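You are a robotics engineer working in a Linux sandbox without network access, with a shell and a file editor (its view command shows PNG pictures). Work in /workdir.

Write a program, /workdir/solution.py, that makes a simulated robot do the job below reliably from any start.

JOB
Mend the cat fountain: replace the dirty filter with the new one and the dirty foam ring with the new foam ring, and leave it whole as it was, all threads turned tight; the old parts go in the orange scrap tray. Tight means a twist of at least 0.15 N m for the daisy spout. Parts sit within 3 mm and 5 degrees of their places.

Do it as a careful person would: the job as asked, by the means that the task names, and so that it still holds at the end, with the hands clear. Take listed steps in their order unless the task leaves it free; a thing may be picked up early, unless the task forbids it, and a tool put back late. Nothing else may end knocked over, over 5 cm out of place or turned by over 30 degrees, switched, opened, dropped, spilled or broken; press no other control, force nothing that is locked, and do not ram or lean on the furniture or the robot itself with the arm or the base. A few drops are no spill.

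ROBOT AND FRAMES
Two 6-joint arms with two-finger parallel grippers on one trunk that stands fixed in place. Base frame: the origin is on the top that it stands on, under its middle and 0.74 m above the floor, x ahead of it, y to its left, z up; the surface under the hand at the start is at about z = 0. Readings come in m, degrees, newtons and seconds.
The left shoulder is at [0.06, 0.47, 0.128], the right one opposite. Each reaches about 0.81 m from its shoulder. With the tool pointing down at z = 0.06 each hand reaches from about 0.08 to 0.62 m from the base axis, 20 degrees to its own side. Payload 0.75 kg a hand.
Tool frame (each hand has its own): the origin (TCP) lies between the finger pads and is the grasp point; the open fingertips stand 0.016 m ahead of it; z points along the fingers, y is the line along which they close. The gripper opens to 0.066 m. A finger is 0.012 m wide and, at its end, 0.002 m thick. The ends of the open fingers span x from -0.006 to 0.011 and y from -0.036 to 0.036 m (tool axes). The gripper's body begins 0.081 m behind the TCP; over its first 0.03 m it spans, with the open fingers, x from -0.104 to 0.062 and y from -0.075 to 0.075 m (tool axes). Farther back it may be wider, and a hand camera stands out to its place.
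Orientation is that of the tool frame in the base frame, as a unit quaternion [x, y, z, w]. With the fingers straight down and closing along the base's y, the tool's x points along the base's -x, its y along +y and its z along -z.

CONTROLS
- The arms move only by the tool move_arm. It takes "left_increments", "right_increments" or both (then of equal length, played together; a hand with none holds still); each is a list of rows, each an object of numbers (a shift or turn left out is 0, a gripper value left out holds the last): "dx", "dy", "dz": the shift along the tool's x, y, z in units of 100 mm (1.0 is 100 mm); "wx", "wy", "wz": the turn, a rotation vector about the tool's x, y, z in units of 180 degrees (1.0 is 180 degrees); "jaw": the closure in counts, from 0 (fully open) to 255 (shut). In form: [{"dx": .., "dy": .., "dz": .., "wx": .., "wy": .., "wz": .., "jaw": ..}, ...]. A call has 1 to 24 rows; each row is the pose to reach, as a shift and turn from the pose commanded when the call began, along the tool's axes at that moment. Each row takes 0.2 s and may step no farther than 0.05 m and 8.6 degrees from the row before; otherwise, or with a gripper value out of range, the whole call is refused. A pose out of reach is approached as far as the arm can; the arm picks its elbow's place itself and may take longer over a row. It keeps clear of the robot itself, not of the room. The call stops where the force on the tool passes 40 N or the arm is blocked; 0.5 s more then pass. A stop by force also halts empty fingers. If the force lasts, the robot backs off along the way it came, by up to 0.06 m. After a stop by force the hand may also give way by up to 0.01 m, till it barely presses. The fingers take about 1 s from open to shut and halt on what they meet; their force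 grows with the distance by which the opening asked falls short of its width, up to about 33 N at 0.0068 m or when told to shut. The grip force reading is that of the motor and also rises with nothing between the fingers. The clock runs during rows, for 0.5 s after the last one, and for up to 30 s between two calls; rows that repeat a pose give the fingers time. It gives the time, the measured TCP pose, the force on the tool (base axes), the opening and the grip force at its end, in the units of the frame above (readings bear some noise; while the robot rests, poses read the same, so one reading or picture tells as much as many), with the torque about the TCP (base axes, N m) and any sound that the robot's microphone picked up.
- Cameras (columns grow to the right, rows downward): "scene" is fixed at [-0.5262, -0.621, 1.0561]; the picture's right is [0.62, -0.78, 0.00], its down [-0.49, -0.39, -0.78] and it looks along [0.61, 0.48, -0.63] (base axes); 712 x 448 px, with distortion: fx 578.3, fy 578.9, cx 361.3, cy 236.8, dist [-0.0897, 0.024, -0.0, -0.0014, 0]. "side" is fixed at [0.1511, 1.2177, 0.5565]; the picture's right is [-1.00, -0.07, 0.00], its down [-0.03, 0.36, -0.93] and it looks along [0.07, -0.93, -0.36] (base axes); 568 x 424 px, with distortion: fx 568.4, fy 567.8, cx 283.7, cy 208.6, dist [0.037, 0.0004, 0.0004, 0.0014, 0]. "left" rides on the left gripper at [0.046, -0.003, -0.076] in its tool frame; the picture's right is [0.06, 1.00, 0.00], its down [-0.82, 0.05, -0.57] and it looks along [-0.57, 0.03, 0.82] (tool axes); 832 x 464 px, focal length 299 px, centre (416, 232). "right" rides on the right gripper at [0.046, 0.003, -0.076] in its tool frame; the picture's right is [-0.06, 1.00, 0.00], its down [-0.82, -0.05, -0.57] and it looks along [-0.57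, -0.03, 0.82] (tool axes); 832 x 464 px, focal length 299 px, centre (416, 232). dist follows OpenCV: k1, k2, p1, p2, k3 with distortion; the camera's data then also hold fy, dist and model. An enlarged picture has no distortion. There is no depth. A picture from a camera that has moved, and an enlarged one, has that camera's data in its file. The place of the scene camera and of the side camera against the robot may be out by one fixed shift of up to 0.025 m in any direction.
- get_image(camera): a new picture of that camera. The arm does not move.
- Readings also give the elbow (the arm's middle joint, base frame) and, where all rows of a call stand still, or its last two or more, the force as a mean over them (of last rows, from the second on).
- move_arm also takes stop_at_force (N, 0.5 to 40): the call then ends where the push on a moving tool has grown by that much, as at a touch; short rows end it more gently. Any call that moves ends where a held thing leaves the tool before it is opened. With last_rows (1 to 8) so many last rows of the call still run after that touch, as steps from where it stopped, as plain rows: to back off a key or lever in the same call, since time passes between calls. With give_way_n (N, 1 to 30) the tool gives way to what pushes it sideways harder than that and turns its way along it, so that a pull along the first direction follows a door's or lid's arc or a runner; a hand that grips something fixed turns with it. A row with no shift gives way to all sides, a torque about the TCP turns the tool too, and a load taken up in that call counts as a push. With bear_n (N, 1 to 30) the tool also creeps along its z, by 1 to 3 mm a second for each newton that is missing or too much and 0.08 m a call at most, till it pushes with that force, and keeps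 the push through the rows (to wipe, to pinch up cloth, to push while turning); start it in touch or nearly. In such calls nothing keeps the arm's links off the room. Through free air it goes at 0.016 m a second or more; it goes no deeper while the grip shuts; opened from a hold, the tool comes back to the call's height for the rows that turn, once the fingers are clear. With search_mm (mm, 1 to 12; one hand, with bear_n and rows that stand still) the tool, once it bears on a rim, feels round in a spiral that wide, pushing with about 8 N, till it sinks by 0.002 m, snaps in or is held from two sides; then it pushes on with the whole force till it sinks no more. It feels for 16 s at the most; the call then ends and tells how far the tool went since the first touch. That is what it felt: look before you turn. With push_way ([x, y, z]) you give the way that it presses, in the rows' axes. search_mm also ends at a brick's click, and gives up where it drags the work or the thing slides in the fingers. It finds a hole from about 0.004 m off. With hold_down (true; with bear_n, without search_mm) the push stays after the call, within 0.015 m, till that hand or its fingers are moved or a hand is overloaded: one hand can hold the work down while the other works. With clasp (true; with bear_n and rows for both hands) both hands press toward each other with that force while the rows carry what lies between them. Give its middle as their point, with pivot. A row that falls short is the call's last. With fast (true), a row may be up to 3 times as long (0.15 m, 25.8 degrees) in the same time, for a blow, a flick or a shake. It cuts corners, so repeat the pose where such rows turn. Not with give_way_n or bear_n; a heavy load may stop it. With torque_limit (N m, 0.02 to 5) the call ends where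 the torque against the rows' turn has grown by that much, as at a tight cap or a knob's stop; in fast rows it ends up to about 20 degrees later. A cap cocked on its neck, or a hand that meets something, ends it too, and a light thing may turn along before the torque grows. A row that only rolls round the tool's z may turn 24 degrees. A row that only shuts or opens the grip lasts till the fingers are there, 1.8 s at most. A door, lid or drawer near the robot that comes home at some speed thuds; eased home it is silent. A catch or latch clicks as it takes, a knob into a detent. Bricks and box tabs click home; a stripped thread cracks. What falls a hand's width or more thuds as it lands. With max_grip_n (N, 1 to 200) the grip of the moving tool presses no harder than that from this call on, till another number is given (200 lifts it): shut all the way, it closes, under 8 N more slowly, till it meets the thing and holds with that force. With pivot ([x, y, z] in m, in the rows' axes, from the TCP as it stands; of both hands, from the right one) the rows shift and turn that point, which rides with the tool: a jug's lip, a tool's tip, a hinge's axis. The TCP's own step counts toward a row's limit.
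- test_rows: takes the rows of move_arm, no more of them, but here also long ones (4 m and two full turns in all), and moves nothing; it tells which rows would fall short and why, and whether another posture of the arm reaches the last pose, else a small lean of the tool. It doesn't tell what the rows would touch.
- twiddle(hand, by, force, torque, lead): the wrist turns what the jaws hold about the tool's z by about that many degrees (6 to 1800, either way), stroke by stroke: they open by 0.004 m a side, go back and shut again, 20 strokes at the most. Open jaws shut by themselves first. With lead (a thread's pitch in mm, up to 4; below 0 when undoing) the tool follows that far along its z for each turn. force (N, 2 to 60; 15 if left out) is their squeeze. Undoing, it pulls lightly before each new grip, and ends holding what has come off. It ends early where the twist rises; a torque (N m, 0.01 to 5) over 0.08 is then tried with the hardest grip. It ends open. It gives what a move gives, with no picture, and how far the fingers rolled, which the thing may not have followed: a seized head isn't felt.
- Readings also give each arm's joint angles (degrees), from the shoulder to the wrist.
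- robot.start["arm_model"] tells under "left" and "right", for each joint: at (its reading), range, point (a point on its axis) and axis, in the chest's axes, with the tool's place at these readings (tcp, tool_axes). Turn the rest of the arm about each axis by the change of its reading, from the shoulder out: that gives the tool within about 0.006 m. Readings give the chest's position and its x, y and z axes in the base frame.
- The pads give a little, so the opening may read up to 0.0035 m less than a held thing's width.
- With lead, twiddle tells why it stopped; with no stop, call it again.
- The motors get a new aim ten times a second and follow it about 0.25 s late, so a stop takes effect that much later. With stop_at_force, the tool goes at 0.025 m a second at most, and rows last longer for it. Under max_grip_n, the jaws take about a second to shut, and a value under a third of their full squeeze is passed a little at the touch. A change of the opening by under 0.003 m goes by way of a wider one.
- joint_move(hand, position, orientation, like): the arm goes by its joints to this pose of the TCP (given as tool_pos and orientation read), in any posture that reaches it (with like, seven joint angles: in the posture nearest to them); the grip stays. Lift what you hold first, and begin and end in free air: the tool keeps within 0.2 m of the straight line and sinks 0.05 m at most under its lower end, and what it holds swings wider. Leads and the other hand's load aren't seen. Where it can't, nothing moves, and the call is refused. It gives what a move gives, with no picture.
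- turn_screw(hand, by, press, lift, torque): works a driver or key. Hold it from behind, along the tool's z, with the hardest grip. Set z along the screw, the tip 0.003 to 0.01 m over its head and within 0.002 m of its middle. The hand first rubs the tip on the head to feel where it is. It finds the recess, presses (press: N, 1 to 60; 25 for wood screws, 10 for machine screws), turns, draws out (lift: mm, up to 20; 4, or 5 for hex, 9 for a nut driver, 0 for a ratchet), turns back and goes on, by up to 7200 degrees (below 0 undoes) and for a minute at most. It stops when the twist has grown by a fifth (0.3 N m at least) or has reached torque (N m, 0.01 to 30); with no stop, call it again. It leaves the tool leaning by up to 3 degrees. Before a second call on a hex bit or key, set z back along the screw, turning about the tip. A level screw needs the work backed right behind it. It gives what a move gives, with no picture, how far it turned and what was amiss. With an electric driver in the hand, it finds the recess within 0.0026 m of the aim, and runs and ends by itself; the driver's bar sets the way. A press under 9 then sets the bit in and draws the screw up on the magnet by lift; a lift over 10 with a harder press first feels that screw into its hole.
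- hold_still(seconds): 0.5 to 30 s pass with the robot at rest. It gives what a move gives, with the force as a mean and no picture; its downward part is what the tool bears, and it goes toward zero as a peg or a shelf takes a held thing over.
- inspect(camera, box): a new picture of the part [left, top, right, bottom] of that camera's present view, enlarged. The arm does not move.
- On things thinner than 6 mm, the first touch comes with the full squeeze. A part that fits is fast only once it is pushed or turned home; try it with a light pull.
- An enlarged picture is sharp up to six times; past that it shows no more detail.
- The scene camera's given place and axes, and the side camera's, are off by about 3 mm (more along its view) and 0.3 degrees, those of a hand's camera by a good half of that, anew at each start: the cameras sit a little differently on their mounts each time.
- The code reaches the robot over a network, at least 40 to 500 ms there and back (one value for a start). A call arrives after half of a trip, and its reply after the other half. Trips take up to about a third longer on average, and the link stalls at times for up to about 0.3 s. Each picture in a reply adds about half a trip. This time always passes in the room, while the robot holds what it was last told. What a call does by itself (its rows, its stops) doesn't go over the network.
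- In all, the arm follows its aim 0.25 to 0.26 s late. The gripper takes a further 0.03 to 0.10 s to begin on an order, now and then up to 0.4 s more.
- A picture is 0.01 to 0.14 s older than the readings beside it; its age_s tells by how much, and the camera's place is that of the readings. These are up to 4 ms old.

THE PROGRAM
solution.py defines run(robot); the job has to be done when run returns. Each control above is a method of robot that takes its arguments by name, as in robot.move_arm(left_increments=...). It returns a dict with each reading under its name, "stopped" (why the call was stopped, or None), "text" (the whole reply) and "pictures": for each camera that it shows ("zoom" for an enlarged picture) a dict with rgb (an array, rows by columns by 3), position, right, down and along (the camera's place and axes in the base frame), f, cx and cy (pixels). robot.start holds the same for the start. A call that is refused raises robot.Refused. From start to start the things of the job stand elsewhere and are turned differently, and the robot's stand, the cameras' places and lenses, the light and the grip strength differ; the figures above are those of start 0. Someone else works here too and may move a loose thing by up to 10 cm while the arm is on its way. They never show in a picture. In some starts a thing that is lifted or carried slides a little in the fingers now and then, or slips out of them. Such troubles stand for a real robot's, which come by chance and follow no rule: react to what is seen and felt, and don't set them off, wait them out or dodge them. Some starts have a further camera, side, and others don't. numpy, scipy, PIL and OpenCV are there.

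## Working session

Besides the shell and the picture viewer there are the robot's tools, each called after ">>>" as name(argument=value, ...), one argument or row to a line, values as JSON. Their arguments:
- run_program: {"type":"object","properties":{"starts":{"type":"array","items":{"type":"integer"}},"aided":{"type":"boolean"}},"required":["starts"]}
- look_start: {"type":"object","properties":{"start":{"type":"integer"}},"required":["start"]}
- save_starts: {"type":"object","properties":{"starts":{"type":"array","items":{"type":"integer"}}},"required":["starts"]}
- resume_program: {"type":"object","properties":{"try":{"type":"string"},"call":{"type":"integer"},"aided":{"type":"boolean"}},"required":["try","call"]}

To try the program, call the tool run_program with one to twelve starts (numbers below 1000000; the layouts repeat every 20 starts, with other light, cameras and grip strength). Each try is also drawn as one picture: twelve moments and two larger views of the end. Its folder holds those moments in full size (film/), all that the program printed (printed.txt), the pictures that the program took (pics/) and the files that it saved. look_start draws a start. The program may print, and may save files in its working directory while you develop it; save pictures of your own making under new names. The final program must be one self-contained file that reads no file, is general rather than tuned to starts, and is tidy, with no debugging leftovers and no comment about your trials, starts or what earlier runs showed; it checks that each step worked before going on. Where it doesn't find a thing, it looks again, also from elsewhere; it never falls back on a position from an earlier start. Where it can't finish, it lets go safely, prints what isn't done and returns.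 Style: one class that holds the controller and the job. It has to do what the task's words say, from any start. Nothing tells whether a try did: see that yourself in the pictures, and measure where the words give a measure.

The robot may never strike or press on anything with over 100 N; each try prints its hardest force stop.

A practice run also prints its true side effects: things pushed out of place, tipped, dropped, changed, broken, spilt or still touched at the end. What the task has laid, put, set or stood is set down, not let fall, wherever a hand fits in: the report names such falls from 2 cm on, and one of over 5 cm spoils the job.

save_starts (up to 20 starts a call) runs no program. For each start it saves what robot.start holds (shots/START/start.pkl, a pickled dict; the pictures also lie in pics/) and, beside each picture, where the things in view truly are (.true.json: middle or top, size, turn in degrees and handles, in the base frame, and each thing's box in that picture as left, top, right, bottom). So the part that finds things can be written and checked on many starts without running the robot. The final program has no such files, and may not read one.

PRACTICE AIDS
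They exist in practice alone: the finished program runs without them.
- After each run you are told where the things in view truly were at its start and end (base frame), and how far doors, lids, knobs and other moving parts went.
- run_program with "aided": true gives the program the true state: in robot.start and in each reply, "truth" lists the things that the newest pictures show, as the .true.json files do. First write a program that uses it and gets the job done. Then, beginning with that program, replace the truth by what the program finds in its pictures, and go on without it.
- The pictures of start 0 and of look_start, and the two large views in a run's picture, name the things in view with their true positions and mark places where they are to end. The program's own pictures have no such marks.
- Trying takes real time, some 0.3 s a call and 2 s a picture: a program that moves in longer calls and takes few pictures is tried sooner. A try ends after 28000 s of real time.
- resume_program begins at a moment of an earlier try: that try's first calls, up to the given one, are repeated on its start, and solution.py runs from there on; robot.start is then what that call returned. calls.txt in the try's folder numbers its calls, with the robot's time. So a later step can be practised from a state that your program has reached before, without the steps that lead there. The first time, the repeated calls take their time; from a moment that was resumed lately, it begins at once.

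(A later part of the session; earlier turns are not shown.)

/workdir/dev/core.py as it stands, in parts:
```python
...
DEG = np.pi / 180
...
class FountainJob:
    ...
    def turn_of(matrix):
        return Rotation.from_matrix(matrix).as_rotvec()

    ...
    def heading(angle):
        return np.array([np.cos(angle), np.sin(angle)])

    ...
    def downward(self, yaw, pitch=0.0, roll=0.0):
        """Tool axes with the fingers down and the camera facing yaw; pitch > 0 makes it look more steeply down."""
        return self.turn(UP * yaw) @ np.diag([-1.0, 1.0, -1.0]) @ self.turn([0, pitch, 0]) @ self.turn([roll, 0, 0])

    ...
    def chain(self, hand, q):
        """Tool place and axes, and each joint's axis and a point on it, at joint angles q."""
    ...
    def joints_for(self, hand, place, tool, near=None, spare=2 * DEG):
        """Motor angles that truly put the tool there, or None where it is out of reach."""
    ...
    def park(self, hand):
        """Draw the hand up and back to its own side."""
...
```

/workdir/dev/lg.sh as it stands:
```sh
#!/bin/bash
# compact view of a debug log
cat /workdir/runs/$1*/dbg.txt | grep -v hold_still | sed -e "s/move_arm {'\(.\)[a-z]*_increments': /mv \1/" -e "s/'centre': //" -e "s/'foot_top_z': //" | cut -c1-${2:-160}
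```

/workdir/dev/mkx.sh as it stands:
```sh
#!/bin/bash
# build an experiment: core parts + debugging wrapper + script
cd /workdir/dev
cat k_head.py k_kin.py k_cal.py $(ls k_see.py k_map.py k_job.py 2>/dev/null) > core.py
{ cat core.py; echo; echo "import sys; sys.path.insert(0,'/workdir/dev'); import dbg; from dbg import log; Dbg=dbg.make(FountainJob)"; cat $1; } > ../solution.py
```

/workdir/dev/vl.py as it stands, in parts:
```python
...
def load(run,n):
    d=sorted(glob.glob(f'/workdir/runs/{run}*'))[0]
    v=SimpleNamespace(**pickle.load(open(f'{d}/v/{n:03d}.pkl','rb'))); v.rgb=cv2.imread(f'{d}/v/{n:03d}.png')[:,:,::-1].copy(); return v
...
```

```bash
cd /workdir/dev; cat > x17.py <<'E'
def run(robot):
    import pickle,time
    s=Dbg(robot); rng=np.random.default_rng(0); out=[]
    def rows_for(h,qs):
        a=s.arms[h]; place,tool=s.chain(h,a.command)[:2]; rows=[]; last=np.zeros(3)
        for q in qs:
            to,axes=s.chain(h,q)[:2]; v=s.turn_of(tool.T@axes)
            w=v*(1-2*np.pi/max(np.linalg.norm(v),1e-9)); last=min((v,w),key=lambda u:np.linalg.norm(u-last))
            rows.append(dict(zip(("dx","dy","dz","wx","wy","wz"),np.r_[tool.T@(to-place)*10,last/np.pi].round(7).tolist())))
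        return rows
    h='left'; s.park(h); a=s.arms[h]; n=0; t0=time.time()
    while n<900:
        c=a.shoulder if n%2 else np.zeros(2)
        r=rng.uniform(.09,.22) if n%2 else rng.uniform(.055,.16); b=rng.uniform(-100,40)*DEG if n%2 else rng.uniform(-20,110)*DEG
        place=np.r_[c+r*s.heading(b),.02]; yaw=rng.uniform(-np.pi,np.pi); pitch=rng.choice([0,0,-10,10,-20,20,-30,30,-40,40])*DEG
        tool=s.downward(yaw,pitch); q=s.joints_for(h,place,tool,spare=6*DEG)
        if q is None: continue
        qo=s.joints_for(h,np.r_[place[:2],.135],tool,q)
        if qo is None: continue
        qm=s.joints_for(h,np.r_[place[:2],.08],tool,q)
        qs=list(np.linspace(a.command,qo,9)[1:])+[qm,q]
        try: rep=robot.test_rows(left_increments=rows_for(h,qs))
        except robot.Refused as e: log('refused',e); n+=1; continue
        if n<12: log(n,place,np.degrees([yaw,pitch]),{k:v for k,v in rep.items() if k not in('pictures','truth') and not k.startswith(('left_','right_','chest'))})
        out.append((place,yaw,pitch,q,qo,rep['text'],{k:v for k,v in rep.items() if k not in('pictures','truth','text')})); n+=1
    pickle.dump(out,open('tests.pkl','wb')); log(time.time()-t0)
E
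./mkx.sh x17.py
```

```text
(no output)
```

>>> run_program(
  starts=[0],
  aided=true,
)

```text
start 0: the program ran to its end; ended at 266 s after 901 calls; force stops 0; side effects: none; picture: runs/034_start0/film.png
truly, at the start (base frame, m): cat fountain middle [0.22, 0.212, 0.047], turned -108.0 degrees; new filter middle [0.217, 0.347, 0.007], turned -94.0 degrees; drinking dish middle [0.22, 0.212, 0.084], turned -108.0 degrees; daisy spout middle [0.22, 0.212, 0.111], turned -108.0 degrees; orange scrap tray top [0.279, -0.038, 0.004], turned 95.0 degrees; watering can middle [0.64, -0.41, 0.106], turned -90.0 degrees; leaflet middle [0.535, 0.13, 0.133], turned -108.0 degrees
truly, at the end (base frame, m): cat fountain middle [0.22, 0.212, 0.047], turned -108.0 degrees; new filter middle [0.217, 0.347, 0.007], turned -94.0 degrees; drinking dish middle [0.22, 0.212, 0.084], turned -108.0 degrees; daisy spout middle [0.22, 0.212, 0.111], turned -108.0 degrees; orange scrap tray top [0.279, -0.038, 0.004], turned 95.0 degrees; watering can middle [0.64, -0.41, 0.106], turned -90.0 degrees; small scrubbing brush middle [0.629, 0.553, 0.042], turned -75.0 degrees
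```

```bash
cd /workdir/runs/034_start0; sed -n 2,7p dbg.txt | cut -c1-600; tail -1 dbg.txt; grep -c refused dbg.txt; python3 - <<'E'
import pickle,re,collections
o=pickle.load(open('tests.pkl','rb')); print(len(o))
c=collections.Counter(re.sub(r'[-\d.]+','N',x[5])[:260] for x in o)
for k,v in c.most_common(10): print(v,repr(k))
print(collections.Counter(tuple(x[6].keys()) for x in o).most_common(5))
E
```

```text
0 [0.1177 0.0317 0.02  ] [-165.2495    0.    ] {'stopped': None, 'text': 'every row is in reach', 'every row is in reach': ''}
1 [0.2332 0.5613 0.02  ] [38.3889  0.    ] {'stopped': None, 'text': 'every row is in reach', 'every row is in reach': ''}
2 [0.0834 0.1018 0.02  ] [156.6261 -10.    ] {'stopped': None, 'text': 'every row is in reach', 'every row is in reach': ''}
3 [0.1066 0.2912 0.02  ] [130.7444   0.    ] {'stopped': None, 'text': 'every row is in reach', 'every row is in reach': ''}
4 [0.0709 0.0495 0.02  ] [-169.8049   20.    ] {'stopped': None, 'text': "left hand would fall short: row 8, 9, 10 (row 8: the arm would meet the robot's body; short by 0.045 m and 11.0 degrees; no clear posture reaches the last pose from here; it does with the tool turned by [-12.0, 9.0, -4.0] degrees about the base axes)", 'left hand would fall short': "row 8, 9, 10 (row 8: the arm would meet the robot's body; short by 0.045 m and 11.0 degrees; no clear posture reaches the last pose from here; it does with the tool turned by [-12.0, 9.0, -4.0] degrees about the base axes)"}
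5 [0.1656 0.4588 0.02  ] [ 52.9882 -10.    ] {'stopped': None, 'text': "left hand would fall short: row 9, 10 (row 9: the arm would meet the robot's body; short by 0.025 m and 0.0 degrees; no clear posture reaches the last pose from here)", 'left hand would fall short': "row 9, 10 (row 9: the arm would meet the robot's body; short by 0.025 m and 0.0 degrees; no clear posture reaches the last pose from here)"}
285.64382886886597
0
900
410 'every row is in reach'
196 "left hand would fall short: row N, N (row N: the arm would meet the robot's body; short by N m and N degrees; no clear posture reaches the last pose from here)"
131 "left hand would fall short: row N (row N: the arm would meet the robot's body; short by N m and N degrees; no clear posture reaches the last pose from here; it does with the tool turned by [N, N, N] degrees about the base axes)"
49 "left hand would fall short: row N, N, N (row N: the arm would meet the robot's body; short by N m and N degrees; no clear posture reaches the last pose from here)"
44 "left hand would fall short: row N, N (row N: the arm would meet the robot's body; short by N m and N degrees; no clear posture reaches the last pose from here; it does with the tool turned by [N, N, N] degrees about the base axes)"
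35 "left hand would fall short: row N (row N: the arm would meet the robot's body; short by N m and N degrees; no clear posture reaches the last pose from here)"
25 "left hand would fall short: row N, N, N (row N: the arm would meet the robot's body; short by N m and N degrees; no clear posture reaches the last pose from here; it does with the tool turned by [N, N, N] degrees about the base axes)"
4 "left hand would fall short: row N (row N: the arm would meet the robot's body; short by N m and N degrees; another posture of the arm reaches the last pose)"
2 "left hand would fall short: row N, N (row N: the arm would meet the robot's body; short by N m and N degrees; another posture of the arm reaches the last pose)"
1 "left hand would fall short: row N (row N: the arm can't take that pose from this posture; short by N m and N degrees; another posture of the arm reaches the last pose)"
[(('stopped', 'left hand would fall short'), 490), (('stopped', 'every row is in reach'), 410)]
```

```bash
cd /workdir/dev; cat > t22.py <<'E'
import pickle,numpy as np,re
o=pickle.load(open('/workdir/runs/034_start0/tests.pkl','rb'))
for c,name,rs in ((np.zeros(2),'trunk',[.055,.07,.085,.1,.115,.13,.16]),(np.array([.06,.47]),'shoulder',[.09,.11,.13,.15,.17,.19,.22])):
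    print(name,'(share feasible/count by distance; rows: lean of the hand\'s top away from the body)')
    rows=[]
    for p,yaw,pitch,q,qo,text,_ in o:
        d=p[:2]-c; r=np.hypot(*d)
        if r>.23 or (name=='trunk' and r>.161): continue
        rel=yaw-np.arctan2(d[1],d[0]); away=np.degrees(pitch)*np.cos(rel)
        rows.append((r,away,text.startswith('every'),'row 8' in text,np.cos(rel)))
    rows=np.array(rows)
    for lo,hi in ((-41,-15),(-15,-5),(-5,5),(5,15),(15,25),(25,41)):
        print('%4d..%3d'%(lo,hi),'  '.join('%2d/%2d'%(m[:,2].sum(),len(m)) for a,b in zip(rs,rs[1:]) for m in [rows[(rows[:,0]>=a)&(rows[:,0]<b)&(rows[:,1]>=lo)&(rows[:,1]<hi)]]))
    print(rs)
E
python3 t22.py
```

```text
trunk (share feasible/count by distance; rows: lean of the hand's top away from the body)
 -41..-15  0/12   0/14   0/12   2/18   1/ 8  15/22
 -15.. -5  0/ 7   0/10   0/ 6   3/ 7  11/14  14/16
  -5..  5  0/29   1/15   5/26  15/24  25/26  35/35
   5.. 15  0/10   1/ 8   4/ 9   6/ 7  10/10  14/14
  15.. 25  0/ 7   3/ 7   9/10   7/ 7   5/ 5  20/20
  25.. 41  0/ 3   3/ 7   5/ 5   3/ 3  10/11   6/ 6
[0.055, 0.07, 0.085, 0.1, 0.115, 0.13, 0.16]
shoulder (share feasible/count by distance; rows: lean of the hand's top away from the body)
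 -41..-15  0/ 1   0/ 2   0/ 8   0/13   0/ 9   6/20
 -15.. -5  0/13   0/15   0/13   0/12   8/12  11/15
  -5..  5  0/27   0/20   0/27   6/24  24/33  38/38
   5.. 15  0/14   0/11   0/11   4/ 8   9/ 9  10/10
  15.. 25  0/ 3   0/ 2   5/10   3/ 6  14/14   9/ 9
  25.. 41  0/ 2   0/ 6   2/ 4   8/ 8   9/ 9  11/11
[0.09, 0.11, 0.13, 0.15, 0.17, 0.19, 0.22]
```

```bash
cd /workdir/dev; cat k_cal.py
```

```text
    # ---------------------------------------------------------------- cameras

    @staticmethod
    def picture_axes(picture):
        return Rotation.from_matrix(np.array([picture["right"], picture["down"], picture["along"]])).as_matrix()

    def camera_pose(self, hand, q, offsets, mount_error):
        place, tool = self.chain(hand, q + offsets)[:2]
        seat, axes = self.arms[hand].mount
        return place + tool @ (seat + mount_error[:3]), axes @ self.turn(mount_error[3:]) @ tool.T

    def snapshot(self, hand):
        """A picture from the hand's camera, with the camera's true pose."""
        picture = self.call("get_image", camera=hand)["pictures"][hand]
        seat, axes = self.arms[hand].mount
        tool = self.picture_axes(picture).T @ axes
        q = self.solve(hand, picture["position"] - tool @ seat, tool, self.joints(hand))
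        return self.place_view(SimpleNamespace(
            hand=hand, q=self.joints(hand) if q is None else q, rgb=picture["rgb"], f=picture["f"],
            centre=np.array([picture["cx"], picture["cy"]]) - 0.5, gap=self.gap(hand)))

    def look(self, hand):
        """A view from the hand at rest, ready to be measured in."""
        arm = self.arms[hand]
        self.call("hold_still", seconds=0.5)
        view = self.prepare(self.snapshot(hand))
        if arm.holds:
            self.poses[arm.holds] = self.compose((view.tcp, view.tool), arm.in_hand)
        return view

    def place_view(self, view):
        arm = self.arms[view.hand]
        view.place, view.axes = self.camera_pose(view.hand, view.q, arm.offsets, arm.mount_error)
        view.tcp, view.tool = self.chain(view.hand, view.q + arm.offsets)[:2]
        return view

    @staticmethod
    def project(view, points):
        local = (points - view.place) @ view.axes.T
        return local[..., :2] / np.maximum(local[..., 2:], 1e-3) * view.f + view.centre

    @staticmethod
    def on_level(view, pixels, z):
        """Where the rays through these pixels meet the level z (far away for those that never do)."""
        pixels = np.asarray(pixels, float)
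        rays = np.concatenate([(pixels - view.centre) / view.f, np.ones(pixels.shape[:-1] + (1,))], -1) @ view.axes
        return view.place + rays * (z - view.place[2]) / np.minimum(rays[..., 2:], -1e-3)

    # ---------------------------------------------------------------- calibration on the dish's ring of dashes

    @staticmethod
    def dark_spots(rgb):
        """Middles and areas of the small dark spots that lie wholly on white."""
        grey = cv2.cvtColor(rgb, cv2.COLOR_RGB2GRAY).astype(np.float32)
        ground = cv2.morphologyEx(grey, cv2.MORPH_CLOSE, np.ones((29, 29)))
        count, labels, stats, _ = cv2.connectedComponentsWithStats(((grey < 0.6 * ground) & (ground > 90)).astype(np.uint8))
        darkest = rgb.min(2)
        spots = []
        for i in range(1, count):
            x, y, w, h, area = stats[i]
            if not 5 < area < 1200 or min(x, y) < 4 or x + w + 4 > grey.shape[1] or y + h + 4 > grey.shape[0]:
                continue
            box = np.s_[y - 4:y + h + 4, x - 4:x + w + 4]
            near, mid, far = (cv2.dilate((labels[box] == i).astype(np.uint8), np.ones((n, n))) > 0 for n in (3, 4, 6))
            white = np.median(grey[box][far & ~near])
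            weight = np.clip(white - grey[box], 0, None) * near
            if np.percentile(darkest[box][far & ~mid], 5) < 0.62 * white or not weight.any():
                continue
            rows, columns = np.mgrid[box]
            spots.append([(weight * columns).sum() / weight.sum(), (weight * rows).sum() / weight.sum(), area])
        return np.array(spots).reshape(-1, 3)

    def dash_points(self, foot, angles):
        return foot + np.c_[DASH_R * self.heading(angles).T, np.full(len(angles), DASH_Z)]

    def find_dashes(self, view, foot):
        """The dish in a view, by its dashes, if it is about level with this foot; it is sought there first. Else None."""
        spots, level = self.dark_spots(view.rgb), foot[2]
        points, right, down = (self.on_level(view, spots[:, :2] + step, level + DASH_Z) for step in ((0, 0), (1, 0), (0, 1)))
        sizes = spots[:, 2] * np.abs(np.cross(right - points, down - points)[:, 2]) / DASH_AREA
        likely = (np.linalg.norm(points - view.place, axis=1) < 0.75) & (sizes > 0.35) & (sizes < 1.8)
        pixels, points, sizes = spots[likely, :2], points[likely, :2], sizes[likely]
        on_ring = np.abs(np.linalg.norm(points - foot[:2], axis=1) - DASH_R) < 0.011
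        matches = [self.match_dashes(view, pixels, on_ring & (np.abs(sizes - 1) < leeway), foot, 5) for leeway in (0.3, 0.15, 0.8)]
        if len(points) >= 9 and max(len(match.pixels) if match else 0 for match in matches) < max(9, 0.8 * on_ring.sum()):
            centres = (points[:, None] + DASH_R * self.heading(np.arange(48) * np.pi / 24).T).reshape(-1, 2)
            radii = np.linalg.norm(points - centres[:, None], axis=2)
            votes = np.maximum(0, 1 - np.abs(radii - DASH_R) / 0.012).sum(1) - 0.5 * (radii < DASH_R - 0.025).sum(1)
            for _ in range(4):
                best = votes.argmax()
                matches.append(self.match_dashes(view, pixels, np.abs(radii[best] - DASH_R) < 0.02, np.r_[centres[best], level], 9))
                if matches[-1]:
                    break
                votes[np.linalg.norm(centres - centres[best], axis=1) < 0.01] = -np.inf
        return max(filter(None, matches), key=lambda match: len(match.pixels), default=None)

    def match_dashes(self, view, spots, chosen, foot, fewest):
        """Number the chosen spots by freeing the camera's pose until they lie evenly on the ring; then take in the rest."""
        pixels, tolerance = spots[chosen], 0.35 + 0.03 / (view.place[2] - foot[2])
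        if len(pixels) < fewest:
            return None

        def shifted(x):
            return SimpleNamespace(place=view.place + x[:3], axes=view.axes @ self.turn([x[3], x[4], 0]), f=view.f, centre=view.centre)

        def spokes(x):
            return (self.on_level(shifted(x), pixels, foot[2] + DASH_Z) - foot)[:, :2]

        def misses(x, angles):
            return self.project(shifted(x), self.dash_points(foot, x[5] + angles)) - pixels

        x = least_squares(lambda y: np.r_[(np.linalg.norm(spokes(y), axis=1) - DASH_R) / 0.0005, y[2] / 0.01, y[3:] / (4 * DEG)],
                          np.zeros(5), loss="soft_l1", x_scale=0.01, max_nfev=30).x
        x = np.r_[x, np.angle(np.exp(2j * np.pi * self.angle_of(spokes(x).T) / DASH_STEP).sum()) / (2 * np.pi) * DASH_STEP]
        for stage in range(4):
            angles = np.round((self.angle_of(spokes(x).T) - x[5]) / DASH_STEP) * DASH_STEP
            if stage > 1:
                if np.mean(np.abs(misses(x, angles)).max(1) < tolerance) < 0.6:
                    return None
                pixels = spots
                angles = np.round((self.angle_of(spokes(x).T) - x[5]) / DASH_STEP) * DASH_STEP
                near = np.abs(misses(x, angles)).max(1) < 5 * tolerance
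                pixels, angles = spots[near], angles[near]
            x = least_squares(lambda y: np.r_[misses(y, angles).ravel(), y[3:5]], x, loss="cauchy", f_scale=0.5, x_scale=0.01,
                              max_nfev=20).x
        good = np.abs(misses(x, angles)).max(1) < tolerance
        if good.sum() < fewest or abs(x[2]) > 0.05 or np.abs(x[3:5]).max() > 12 * DEG:
            return None
        axes = view.axes.T @ shifted(x).axes
        middle = self.on_level(view, self.project(shifted(x), foot + UP * DASH_Z), foot[2] + DASH_Z)[:2]
        return SimpleNamespace(view=view, pixels=pixels[good], angles=x[5] + angles[good], middle=middle,
                               pose=(view.place + axes @ (foot - shifted(x).place), axes))

    def fit_arm(self, hand, sightings):
        """Set the joint offsets and the camera mount that explain all sightings.
        Gives the misfit and the dish's place and turn as this arm sees them."""
        arm, seat = self.arms[hand], self.parts[DISH].seat
        spread = np.r_[np.full(6, 2.5 * DEG), np.full(3, 0.002), np.full(3, 0.25 * DEG)]
        phase = sightings[0].angles[0]
        spokes = [seen.angles - seen.angles[0] + np.round((seen.angles[0] - phase) / DASH_STEP) * DASH_STEP for seen in sightings]

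        def misfit(x):
            out = [x[:12] / spread]
            for seen, angles in zip(sightings, spokes):
                place, axes = self.camera_pose(hand, seen.view.q, x[:6], x[6:12])
                view = SimpleNamespace(place=place, axes=axes, f=seen.view.f, centre=seen.view.centre)
                error = self.project(view, self.dash_points(np.r_[x[12:14], seat], x[14] + angles)) - seen.pixels
                out += [(error - error.mean(0)).ravel() / 0.15, error.mean(0) / 0.25]
            return np.concatenate(out)

        fit = least_squares(misfit, np.r_[arm.offsets, arm.mount_error, sightings[-1].middle, phase], x_scale=0.01, method="lm")
        arm.offsets, arm.mount_error = fit.x[:6], fit.x[6:12]
        return np.sqrt(np.mean(fit.fun ** 2)), fit.x[12:]

    def viewpoint(self, hand, target, side, back, z, pitch=0.0, roll=0.0):
        """A tool pose, back from target and turned by side from the arm's own line; None if it is not safe to take."""
        yaw = self.bearing(hand, target) + side
        place, tool = np.r_[target[:2] - back * self.heading(yaw), z], self.downward(yaw, pitch, roll)
        if np.linalg.norm(place[:2]) < 0.19 or np.linalg.norm(place[:2] - self.arms[hand].shoulder) < 0.15 or place[0] < 0.02:
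            return None
        return None if self.joints_for(hand, place, tool, spare=5 * DEG) is None else (place, tool)

    def calibrate(self, hand, centre, views):
        """Look at the dish from many sides and fit the arm's errors to what is seen.
        Gives the dish's place and turn, or None."""
        sightings, misfit, dish = [], np.inf, None
        for side, back, z, pitch, roll in CALIBRATION_VIEWS:
            poses = (self.viewpoint(hand, centre, way * side * share * DEG, back + more, z - 0.02 * (share < 1 and z > 0.2),
                                    (pitch * share - 120 * max(more - 0.06, 0)) * DEG, roll * DEG)
                     for way in (1, -1) for more in np.arange(0, 0.28, 0.03) for share in (1, 0.7, 0.45) if share > 0.9 - 6 * more)
            pose = next(filter(None, poses), None)
            if pose is None:
                continue
            self.swing(hand, *pose, step=0.03)
            self.call("hold_still", seconds=0.5)
            views.append(self.snapshot(hand))
            seen = self.find_dashes(views[-1], np.r_[centre, self.parts[DISH].seat])
            if seen and len(seen.pixels) > 8:
                sightings.append(seen)
                misfit, dish = self.fit_arm(hand, sightings)
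                centre = dish[:2]
        if len(sightings) < 4 or misfit > 2.5:
            self.arms[hand].offsets, self.arms[hand].mount_error = np.zeros(6), np.zeros(6)
            return None
        self.balance_on_dish(hand, sightings)
        return dish

    def balance_on_dish(self, hand, sightings):
        """Take the camera's colour cast from the white dish."""
        colours = []
        for seen in sightings:
            dashes = seen.pixels
            colours.append(self.sample(seen.view.rgb.astype(np.float32), dashes + 0.18 * (dashes.mean(0) - dashes)))
        colours = np.vstack(colours)
        white = np.median(colours[colours.sum(1) <= np.median(colours.sum(1))], 0)
        self.arms[hand].balance = (white[1] / white).astype(np.float32)

    def reconcile(self, dishes):
        """Neither arm can see its own first joint's error. Turn both until they agree on the dish; gives its place."""
        def seen(hand, turn):
            shoulder = self.arms[hand].shoulder
            return np.r_[shoulder + self.turn(UP * turn)[:2, :2] @ (dishes[hand][:2] - shoulder), dishes[hand][2] + turn]

        def misfit(turns):
            apart = seen("left", turns[0]) - seen("right", turns[1])
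            apart[2] = (apart[2] + DASH_STEP / 2) % DASH_STEP - DASH_STEP / 2
            return np.r_[apart / [0.001, 0.001, 0.2 * DEG], turns / (1.5 * DEG)]

        fit = least_squares(misfit, np.zeros(2))
        turns = fit.x if fit.cost < 60 else np.zeros(2)
        for hand, turn in zip(HANDS, turns):
            self.arms[hand].offsets[0] += turn * self.arms[hand].axes[0, 2]
        return np.mean([seen(hand, turn)[:2] for hand, turn in zip(HANDS, turns)], 0)
```

```bash
cd /workdir/dev; cat k_see.py
```

```text
    # ---------------------------------------------------------------- finding round parts by their edges

    def new_part(self, profile, marks, face, fine=(), zone=(0, 99, -1), **facts):
        corners = np.array(profile, float)
        solid = cv2.fillPoly(np.zeros((400, 480), np.uint8), [np.round((corners + [0, 50]) * 2).astype(np.int32)], 1)
        depth, away = (cv2.distanceTransform(mask, cv2.DIST_L2, 5) for mask in (solid, 1 - solid))
        sides = np.roll(corners, -1, 0) - corners
        normals = sides[:, ::-1] * [1, -1]
        edges = [(corner, normals[i - 1], normals[i]) for i, corner in enumerate(corners)
                 if zone[0] < corner[0] < zone[1] and corner[1] > zone[2] and tuple(corner) not in marks
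                 and sides[i - 1] @ normals[i] > 0]
        edges += [(np.array(mark), UP[1:], -UP[1:]) for mark in marks]
        points, faces, ranges = [], [], []
        for (radius, height), *beside in edges:
            count = int(np.clip(2.5 * radius, 20, 120))
            outward = self.heading(np.arange(count) * 2 * np.pi / count).T
            points.append(np.c_[radius * outward, np.full(count, height)] / 1000)
            faces.append([np.c_[r * outward, np.full(count, z)] for r, z in beside])
            ranges += [0.14 if (radius, height) in fine else np.inf] * count
        patch = [np.r_[r * self.heading(a), face[2]] / 1000 for r in np.linspace(face[0], face[1], 3) for a in np.arange(19) / 3]
        return SimpleNamespace(field=(away - depth) / 2000, points=np.vstack(points), faces=np.hstack(faces),
                               ranges=np.array(ranges), patch=np.array(patch), face=np.array(face) / 1000,
                               radius=corners[:, 0].max() / 1000, height=corners[:, 1].max() / 1000, **facts)

    def distance(self, name, pose, points):
        """How far points are from a part's surface; below zero inside it."""
        local = (points - pose[0]) @ pose[1]
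        field = self.parts[name].field
        row, column = (local[..., 2] + 0.05) * 2000 + 0.5, np.hypot(local[..., 0], local[..., 1]) * 2000 + 0.5
        return field[np.clip(row, 0, field.shape[0] - 1).astype(int), np.minimum(column, field.shape[1] - 1).astype(int)]

    def finger_points(self, gap, side):
        return np.array([(x, side * (gap / 2 + y), z) for z, *xs, thick in FINGER for x in xs for y in (0, thick)])

    def prepare(self, view):
        """The view with a white-balanced image, its edges and a mask of what the fingers leave in sight."""
        view = SimpleNamespace(**vars(view))
        view.image = view.rgb.astype(np.float32) * self.arms[view.hand].balance
        view.soft = cv2.GaussianBlur(np.sqrt(view.image + 10), (0, 0), 0.7)
        slope = cv2.Sobel(view.soft, -1, 1, 0, scale=0.25) + 1j * cv2.Sobel(view.soft, -1, 0, 1, scale=0.25)
        grain = (slope ** 2).sum(2)
        grain /= np.abs(grain) + 0.25
        hidden = np.zeros(view.rgb.shape[:2], np.uint8)
        for side in (-1, 1):
            pixels = self.project(view, view.tcp + self.finger_points(view.gap, side) @ view.tool.T)
            cv2.fillConvexPoly(hidden, cv2.convexHull(np.clip(pixels, -4000, 4000).astype(np.int32)), 1)
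        hidden[[0, -1]] = hidden[:, [0, -1]] = 1
        view.clear = (1 - cv2.dilate(hidden, np.ones((9, 9)))).astype(np.float32)
        view.grain = cv2.GaussianBlur(np.dstack([grain.real, grain.imag]) * view.clear[..., None], (0, 0), 1.0)
        return view

    @staticmethod
    def sample(image, pixels):
        flat = np.asarray(pixels, np.float32).reshape(len(pixels), -1, 2)
        values = cv2.remap(image, flat[..., 0], flat[..., 1], cv2.INTER_LINEAR)
        return values.reshape(pixels.shape[:-1] + image.shape[2:])

    def in_sight(self, view, points, solids):
        """Which points are hidden neither by the fingers nor by these (name, pose) solids."""
        seen = self.sample(view.clear, self.project(view, points)) > 0.5
        rays = view.place - points
        along = points[:, None] + (rays / np.linalg.norm(rays, axis=1)[:, None])[:, None] * np.arange(0.002, 0.11, 0.0025)[:, None]
        for name, pose in solids:
            seen &= self.distance(name, pose, along).min(1) > -0.0006
        return seen

    def contour(self, view, name, pose, others):
        """The points of a part that show as edges in a view, in the part's own axes."""
        part, (place, axes) = self.parts[name], pose
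        facing = (part.faces * ((view.place - place) @ axes - part.points)).sum(2) > 0
        points = part.points[(facing[0] != facing[1]) & (part.ranges > np.linalg.norm(view.place - place))]
        return points[self.in_sight(view, place + points @ axes.T, [(name, pose), *others])] if len(points) else points

    def drawn(self, view, pose, points):
        """The pixels of contour points, and the contour's normals there."""
        pixels, ahead = (self.project(view, pose[0] + (points + k * np.cross(UP, points)) @ pose[1].T) for k in (0, 0.01))
        return pixels, (ahead - pixels)[:, ::-1] * [1, -1] / np.linalg.norm(ahead - pixels, axis=1)[:, None]

    def snap(self, view, name, pose, reach, others):
        """Shift a pose sideways, by up to reach, to where most edges run along its contour. Gives their share and the pose."""
        points = self.contour(view, name, pose, others)
        if len(points) < 20:
            return 0.0, pose
        pixels, normals = self.drawn(view, pose, points)
        middle = pose[0] + pose[1][:, 2] * self.parts[name].face[2]
        span = int(min(reach * view.f / np.linalg.norm(middle - view.place), 60)) + 1
        grain = cv2.copyMakeBorder(view.grain, *[span] * 4, cv2.BORDER_CONSTANT)
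        votes = sum(grain[row:row + 2 * span + 1, column:column + 2 * span + 1] @ np.float32([x * x - y * y, 2 * x * y])
                    for (column, row), (x, y) in zip(np.round(pixels).astype(int), normals)) / len(points)
        shift = np.array(np.unravel_index(votes.argmax(), votes.shape))[::-1] - span
        return votes.max(), (pose[0] + self.on_level(view, self.project(view, middle) + shift, middle[2]) - middle, pose[1])

    def edge_offsets(self, view, pixels, normals, window):
        """For each pixel, how far along its normal the likeliest edge lies, and how strong that is."""
        steps = np.arange(-np.ceil(2.5 * window) - 1, np.ceil(2.5 * window) + 1.5, 0.5)
        across = normals[:, ::-1] * [1, -1]
        strips = np.stack([self.sample(view.soft, pixels[:, None] + k * across[:, None] + steps[:, None] * normals[:, None])
                           for k in (-1.5, 0, 1.5)])
        line = strips.mean(0)
        strength = np.linalg.norm(line[:, 2:] - line[:, :-2], axis=2)
        askew = np.linalg.norm(strips[2] - strips[0], axis=2)[:, 1:-1] / 3
        before, here, after = strength[:, :-2], strength[:, 1:-1], strength[:, 2:]
        offsets = steps[2:-2] + 0.25 * (after - before) / np.maximum(2 * here - before - after, 1e-6)
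        quality = np.where((here >= before) & (here > after), np.maximum(here - 1.5 * askew[:, 1:-1], 0), 0)
        best = (np.sqrt(quality) * np.exp(-0.5 * (steps[2:-2] / window) ** 2)).argmax(1)
        rows = np.arange(len(pixels))
        return np.clip(offsets[rows, best], steps[0], steps[-1]), quality[rows, best]

    def fit_part(self, views, name, pose, spread, others, windows):
        """Lay a part's contour on the edges in the views. spread: how far its middle may be from the given pose along
        the base's axes, and how far its axis may lean. Gives the pose, the share of the contour found and its length."""
        part, middle = self.parts[name], UP * self.parts[name].face[2]
        spread = np.r_[spread[:3], spread[3], spread[3]]
        x, support, count = np.zeros(5), 0.0, 0

        def posed(x):
            axes = pose[1] @ self.turn([x[3], x[4], 0])
            return pose[0] + x[:3] + (pose[1] - axes) @ middle, axes

        def pixels_at(x, view, points):
            place, axes = posed(x)
            return self.project(view, place + points @ axes.T)

        for window in windows:
            rows, offsets, strengths = [], [], []
            for view in views:
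                points = self.contour(view, name, posed(x), others)
                if not len(points):
                    continue
                pixels, normals = self.drawn(view, posed(x), points)
                offset, strength = self.edge_offsets(view, pixels, normals, window)
                rows.append(np.stack([((pixels_at(x + d, view, points) - pixels) * normals).sum(1) / 1e-5
                                      for d in np.eye(5) * 1e-5], 1))
                offsets.append(offset)
                strengths.append(strength)
            if sum(map(len, rows)) < 12:
                return SimpleNamespace(pose=pose, support=0.0, count=0)
            rows, offsets, strengths = np.vstack(rows), np.concatenate(offsets), np.concatenate(strengths)
            step = np.zeros(5)
            for _ in range(5):
                weights = strengths / (strengths + 0.4) / (1 + ((offsets - rows @ step) / (0.5 * window)) ** 2) / 2
                step = np.linalg.solve(rows.T @ (rows * weights[:, None]) + np.diag(spread ** -2.0),
                                       rows.T @ (weights * offsets) - x / spread ** 2)
            x = x + step
            support = np.mean(np.exp(-0.5 * (offsets - rows @ step) ** 2) * np.minimum(strengths / 0.3, 1))
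            count = len(rows)
        return SimpleNamespace(pose=posed(x), support=support, count=count)

    @staticmethod
    def chroma(colours):
        """Red and blue against green, as logarithms: the same in light and shade."""
        logs = np.log(colours + 12)
        return logs[..., [0, 2]] - logs[..., 1:2]

    def likeness(self, name, colours):
        """From 0 to 1, how much colours look like a part's."""
        own = np.array(self.parts[name].colour)
        miss = self.chroma(colours) - own
        size = np.linalg.norm(own)
        along = miss @ own / max(size, 1e-6)
        return np.exp(-0.5 * (((miss ** 2).sum(-1) - along ** 2) / (0.06 + 0.13 * size) ** 2 + (along / (0.06 + 0.3 * size)) ** 2))

    def likeness_at(self, view, name, pose, others):
        """How much the face of a part, if it lay at this pose, has that part's colour."""
        if self.parts[name].colour is None:
            return 1.0
        points = pose[0] + self.parts[name].patch @ pose[1].T
        points = points[self.in_sight(view, points, [(name, pose), *others])]
        return self.likeness(name, np.median(self.sample(view.image, self.project(view, points)), 0)) if len(points) > 5 else 0.0

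    def solids(self, *leave_out):
        return [(name, pose) for name, pose in self.poses.items() if name not in leave_out]

    def best_fit(self, views, name, guesses, reach):
        """The best proof of a part in the views near any of the (pose, spread) guesses, or None."""
        others = self.solids(name)
        snapped = [(*self.snap(views[-1], name, pose, reach, others), spread) for pose, spread in guesses]
        fits = []
        for _, pose, spread in sorted(snapped, key=lambda s: -s[0])[:5]:
            for _ in range(2 * (name == BOWL)):
                pose = self.snap(views[-1], name, pose, 0.006, others)[1]
            fit = self.fit_part(views, name, pose, spread, others, WINDOWS[3:] if name == BOWL else WINDOWS)
            fit.likeness = max(self.likeness_at(view, name, fit.pose, others) for view in views)
            if fit.support > 0.5 and fit.count >= 25 and fit.likeness > 0.15:
                fits.append(fit)
        return max(fits, key=lambda fit: fit.support, default=None)

    def flatten(self, view, image, centre, reach, z, cell):
        """An image laid on the level z round centre, and the points of its cells."""
        steps = np.arange(-reach, reach + cell / 2, cell)
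        points = np.stack(np.broadcast_arrays(centre[0] + steps[:, None], centre[1] + steps, z), -1)
        return self.sample(image, self.project(view, points)), points

    def colour_spots(self, view, name, centre, reach, count=4):
        """Pixels of the patches round centre that have a part's colour and about its size."""
        part, cell = self.parts[name], 0.002
        colours, points = self.flatten(view, view.image, centre, reach + 0.05, part.face[2], cell)
        clear = self.sample(view.clear, self.project(view, points))
        alike = (self.likeness(name, colours) * clear * np.minimum(colours.max(2) / 50, 1)).astype(np.float32)
        size = part.face[1] / cell
        votes = cv2.GaussianBlur(alike, (0, 0), 0.5 * size) - 1.2 * cv2.GaussianBlur(alike, (0, 0), 1.5 * size)
        peaks = (votes == cv2.dilate(votes, np.ones((11, 11)))) & (votes > 0.04)
        peaks &= np.linalg.norm(points[..., :2] - centre[:2], axis=2) < reach
        return self.project(view, points[peaks][np.argsort(-votes[peaks])[:count]])

    def ways_to_lie(self, view, name, pixel, flat):
        """The (pose, spread) guesses for a part whose face shows at this pixel."""
        face, guesses = UP * self.parts[name].face[2], []
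        for foot in (0.0, 0.004, 0.011, 0.02, 0.03, 0.04, 0.05, 0.062):
            middle = self.on_level(view, pixel, foot + face[2])
            outward = (middle - self.poses[BOWL][0]) * [1, 1, 0]
            if foot < 0.005 and np.linalg.norm(outward) > 0.08:
                guesses.append(((middle - face, np.eye(3)), [0.005, 0.005, 0.001, DEG]))
            if not flat and (0.03 if foot > 0.01 else 0.07) < np.linalg.norm(outward) < 0.115:
                for lean in (-15 * DEG, 0, 15 * DEG):
                    axes = self.turn(np.cross(UP, outward) * lean / np.linalg.norm(outward))
                    guesses.append(((middle - axes @ face, axes), [0.005, 0.005, 0.006, 8 * DEG]))
        return guesses

    def has_room(self, name, pose):
        """Whether a part could lie so, without being inside another."""
        part = self.parts[name]
        points = pose[0] + np.vstack([part.patch - UP * depth for depth in (0.003, 0.008)]) @ pose[1].T
        return (np.linalg.norm((pose[0] - self.poses[BOWL][0])[:2]) > part.radius
                and all(np.mean(self.distance(other, place, points) < 0.001) < (0.4 if other == BOWL else 0.12)
                        for other, place in self.solids(name)))

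    def spot_part(self, views, name, centre, reach, flat=False):
        """Find a loose part in the views, within reach of centre."""
        fits = [self.best_fit(views, name, self.ways_to_lie(views[-1], name, pixel, flat), 0.016)
                for pixel in self.colour_spots(views[-1], name, centre, reach)]
        fits = [fit for fit in fits if fit and fit.support > 0.65 and fit.count >= 40 and self.has_room(name, fit.pose)]
        return max(fits, key=lambda fit: fit.support * fit.likeness ** 0.2, default=None)
```

```bash
cd /workdir/dev; ./lg.sh 033_start213 170 | awk '/recover left new filter/{f=1} f' | grep -v "^  fit.*None" | head -52 | cut -c1-150
```

```text
> recover left new filter t=619
#417 t=620 mv l2, 'max_grip_n': 200} p [210.2  87.8 162.6] tilt [15.1 18.6] yaw -128 F [0.2, -4.6, -5.4] Mz 0.02 gap 66.1 0.1 
> search new filter t=620
#418 t=624 mv l15} p [194.6 136.  196.2] tilt [-2.6  5.8] yaw -69 F [5.0, -13.8, 3.4] Mz -0.07 gap 66.1 0.1 
#420 look left
  fit new filter 1 1 ('sup 0.51 n 99 like 0.92', [222.6, 85.7, 0.9], '0.3')
  fit new filter 1 2 ('sup 0.56 n 100 like 0.92', [222.0, 86.7, 4.2], '0.1')
  ~ see True new filter [222.6  85.7   0.9] lean 0.3 err [  1.6 -10.3 -21.1] true tilt 8 yaw -22.0
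CHECKPOINT 420 clear the bowl
@ STEP 8 put on the new foam ring #420 t=625 cpu=51 04:07
> pick left new foam ring t=625
> approach left new foam ring t=625
#421 t=627 mv l2, 'max_grip_n': 200} p [194.6 136.4 196.3] tilt [-2.6  5.8] yaw -69 F [4.1, -11.1, 2.8] Mz -0.05 gap 66.1 0.1 
  easiest left new foam ring [275.   5.  21.] yaw -140 z [ 0.  0. -1.] crowd 0.43
#422 t=631 mv l14} p [277.9   5.9 142.2] tilt [-0.  -0.6] yaw -140 F [-7.8, 15.4, -3.5] Mz 0.04 gap 66.1 0.1 
#424 look left
  fit new foam ring 1 1 ('sup 0.83 n 95 like 0.94', [289.5, 0.2, -0.5], '0.4')
  ~ see True new foam ring [289.5   0.2  -0.5] lean 0.4 err [-4.5  0.2 -0.5] true tilt 0 yaw -7.0
#425 t=633 mv l1} p [277.3   4.4 138.4] tilt [ 0.1 -0.8] yaw -141 F [0.8, -0.9, 3.2] Mz -0.01 gap 66.1 0.0 
  easiest left new foam ring [287.  -2.  21.] yaw -139 z [ 0.13  0.11 -0.98] crowd 0.97
#426 t=635 mv l2} p [287.7  -2.8 142.6] tilt [7.3 5.5] yaw -139 F [-7.1, 19.4, -4.6] Mz -0.06 gap 66.1 0.0 
#428 look left
  fit new foam ring 1 1 ('sup 0.81 n 97 like 0.95', [290.2, 0.5, 0.5], '0.5')
  ~ see True new foam ring [290.2   0.5   0.5] lean 0.5 err [-3.8  0.5  0.5] true tilt 0 yaw -7.0
#429 t=637 mv l1} p [287.9  -3.1 139.1] tilt [7.7 5.8] yaw -140 F [0.1, 1.7, 3.3] Mz 0.04 gap 66.1 0.0 
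#430 t=638 mv l2, 'max_grip_n': 200} p [288.   -3.1 139. ] tilt [7.6 5.9] yaw -140 F [-2.4, 4.6, 1.5] Mz 0.0 gap 66.1 0.1 
#431 t=640 mv l15} p [290.2  -5.7  88.4] tilt [8.8 3.7] yaw -141 F [-1.4, -1.1, 1.9] Mz 0.04 gap 66.1 0.1 {'stopped': 'stopped in row 9 (left hand): t
@ TROUBLE in approach #431 Trouble('the left hand met something (stopped in row 9 (left hand): the force on the tool passed its limit at 42 N (the rea
@ RETRY
#432 t=642 mv l2, 'max_grip_n': 200} p [290.5  -5.6  88.4] tilt [8.9 3.7] yaw -141 F [0.4, -0.2, 0.8] Mz 0.05 gap 66.1 0.0 {'stops so far': '1, the ha
#433 t=643 mv l5} p [292.1  -4.9 139.6] tilt [9.2 3.3] yaw -141 F [-2.1, 2.2, -5.9] Mz -0.02 gap 66.1 0.0 {'stops so far': '1, the hardest at 42 N'}
> pick left new foam ring t=643
> approach left new foam ring t=643
#434 t=644 mv l2, 'max_grip_n': 200} p [292.2  -4.9 140.1] tilt [9.2 3.3] yaw -141 F [0.3, -0.5, -4.5] Mz 0.01 gap 66.1 0.0 {'stops so far': '1, the h
  easiest left new foam ring [287.  -2.  22.] yaw -139 z [ 0.13  0.11 -0.98] crowd 0.91
#435 t=646 mv l1} p [289.9  -1.4 143.7] tilt [7.9 5.9] yaw -139 F [-8.5, 19.0, -5.6] Mz -0.05 gap 66.1 0.1 {'stops so far': '1, the hardest at 42 N'}
#437 look left
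  fit new foam ring 1 1 ('sup 0.82 n 97 like 0.91', [290.1, 0.6, 0.7], '0.7')
  ~ see True new foam ring [290.1   0.6   0.7] lean 0.7 err [-3.9  0.6  0.7] true tilt 0 yaw -7.0
#438 t=648 mv l1} p [289.2  -2.3 140.7] tilt [7.6 5.9] yaw -139 F [2.2, -3.0, 5.1] Mz 0.04 gap 66.1 0.1 {'stops so far': '1, the hardest at 42 N'}
#439 t=649 mv l2, 'max_grip_n': 200} p [289.1  -2.2 140.2] tilt [7.6 5.9] yaw -139 F [1.5, -3.6, 4.2] Mz 0.01 gap 66.1 0.1 {'stops so far': '1, the ha
#440 t=651 mv l15} p [291.1  -4.9  88.6] tilt [9.2 4. ] yaw -140 F [-0.2, -4.4, 2.8] Mz 0.09 gap 66.1 0.1 {'stopped': 'stopped in row 9 (left hand): t
@ TROUBLE in approach #440 Trouble('the left hand met something (stopped in row 9 (left hand): the force on the tool passed its limit at 42 N (the rea
@ RETRY
#441 t=652 mv l2, 'max_grip_n': 200} p [291.2  -4.9  88.6] tilt [9.2 4. ] yaw -140 F [0.7, -4.1, 3.7] Mz 0.09 gap 66.1 0.0 {'stops so far': '2, the ha
#442 t=654 mv l5} p [294.8  -5.1 138.1] tilt [9.3 4. ] yaw -141 F [-1.5, 3.5, -6.7] Mz -0.03 gap 66.1 0.1 {'stops so far': '2, the hardest at 42 N'}
> pick left new foam ring t=654
> approach left new foam ring t=654
#443 t=655 mv l2, 'max_grip_n': 200} p [295.   -5.3 139.1] tilt [9.3 3.7] yaw -141 F [0.6, -0.1, -4.3] Mz -0.02 gap 66.1 0.1 {'stops so far': '2, the 
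  easiest left new foam ring [287.  -2.  22.] yaw -139 z [ 0.13  0.11 -0.98] crowd 1.02
#444 t=656 mv l1} p [290.6  -2.4 143.5] tilt [7.8 5.7] yaw -140 F [-7.6, 21.6, -5.3] Mz -0.06 gap 66.1 0.0 {'stops so far': '2, the hardest at 42 N'}
#446 look left
```

```bash
cd /workdir/dev; cat > t23.py <<'E'
import glob,pickle,sys,re,os,numpy as np
for d in sorted(glob.glob('/workdir/runs/0[123]*_start*')):
    fs=sorted(glob.glob(d+'/v/*.pkl'),key=lambda f:int(f.split('/')[-1][:-4]))
    if len(fs)<40 or not os.path.exists(d+'/dbg.txt'): continue
    steps=[(int(m[2]),m[1]) for m in re.finditer(r'@ STEP \d+ (.*?) #(\d+)',open(d+'/dbg.txt').read())]
    last={}
    for f in fs:
        v=pickle.load(open(f,'rb'))
        for k,t in v.get('truth',{}).items():
            if 'centre' not in t: continue
            c=np.array(t['centre'])
            if k in last and np.linalg.norm((c-last[k])[:2])>.03 and abs(c[2]-last[k][2])<.003 and (c[2]<.05 or k in('leaflet','watering can')):
                print(os.path.basename(d),v['n'],k,last[k][:2],c[:2],[s for n,s in steps if n<=v['n']][-1:])
            last[k]=c
E
python3 t23.py | cut -c1-150 | head -40
```

```text
021_start3 588 new filter [0.068 0.289] [0.139 0.323] ['put on the new filter']
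022_start19 365 new foam ring [0.298 0.17 ] [0.247 0.215] ['put on the new foam ring']
025_start111 548 drinking dish [0.326 0.303] [0.246 0.333] ['put on the drinking dish']
025_start112 318 dirty filter [0.233 0.02 ] [0.309 0.021] ['scrap the dirty filter']
025_start116 458 new foam ring [0.196 0.114] [0.225 0.091] ['put on the new foam ring']
030_start135 437 dirty foam ring [ 0.188 -0.011] [ 0.266 -0.064] ['scrap the dirty foam ring']
033_start200 406 new filter [0.217 0.347] [0.217 0.444] ['put on the new foam ring']
```

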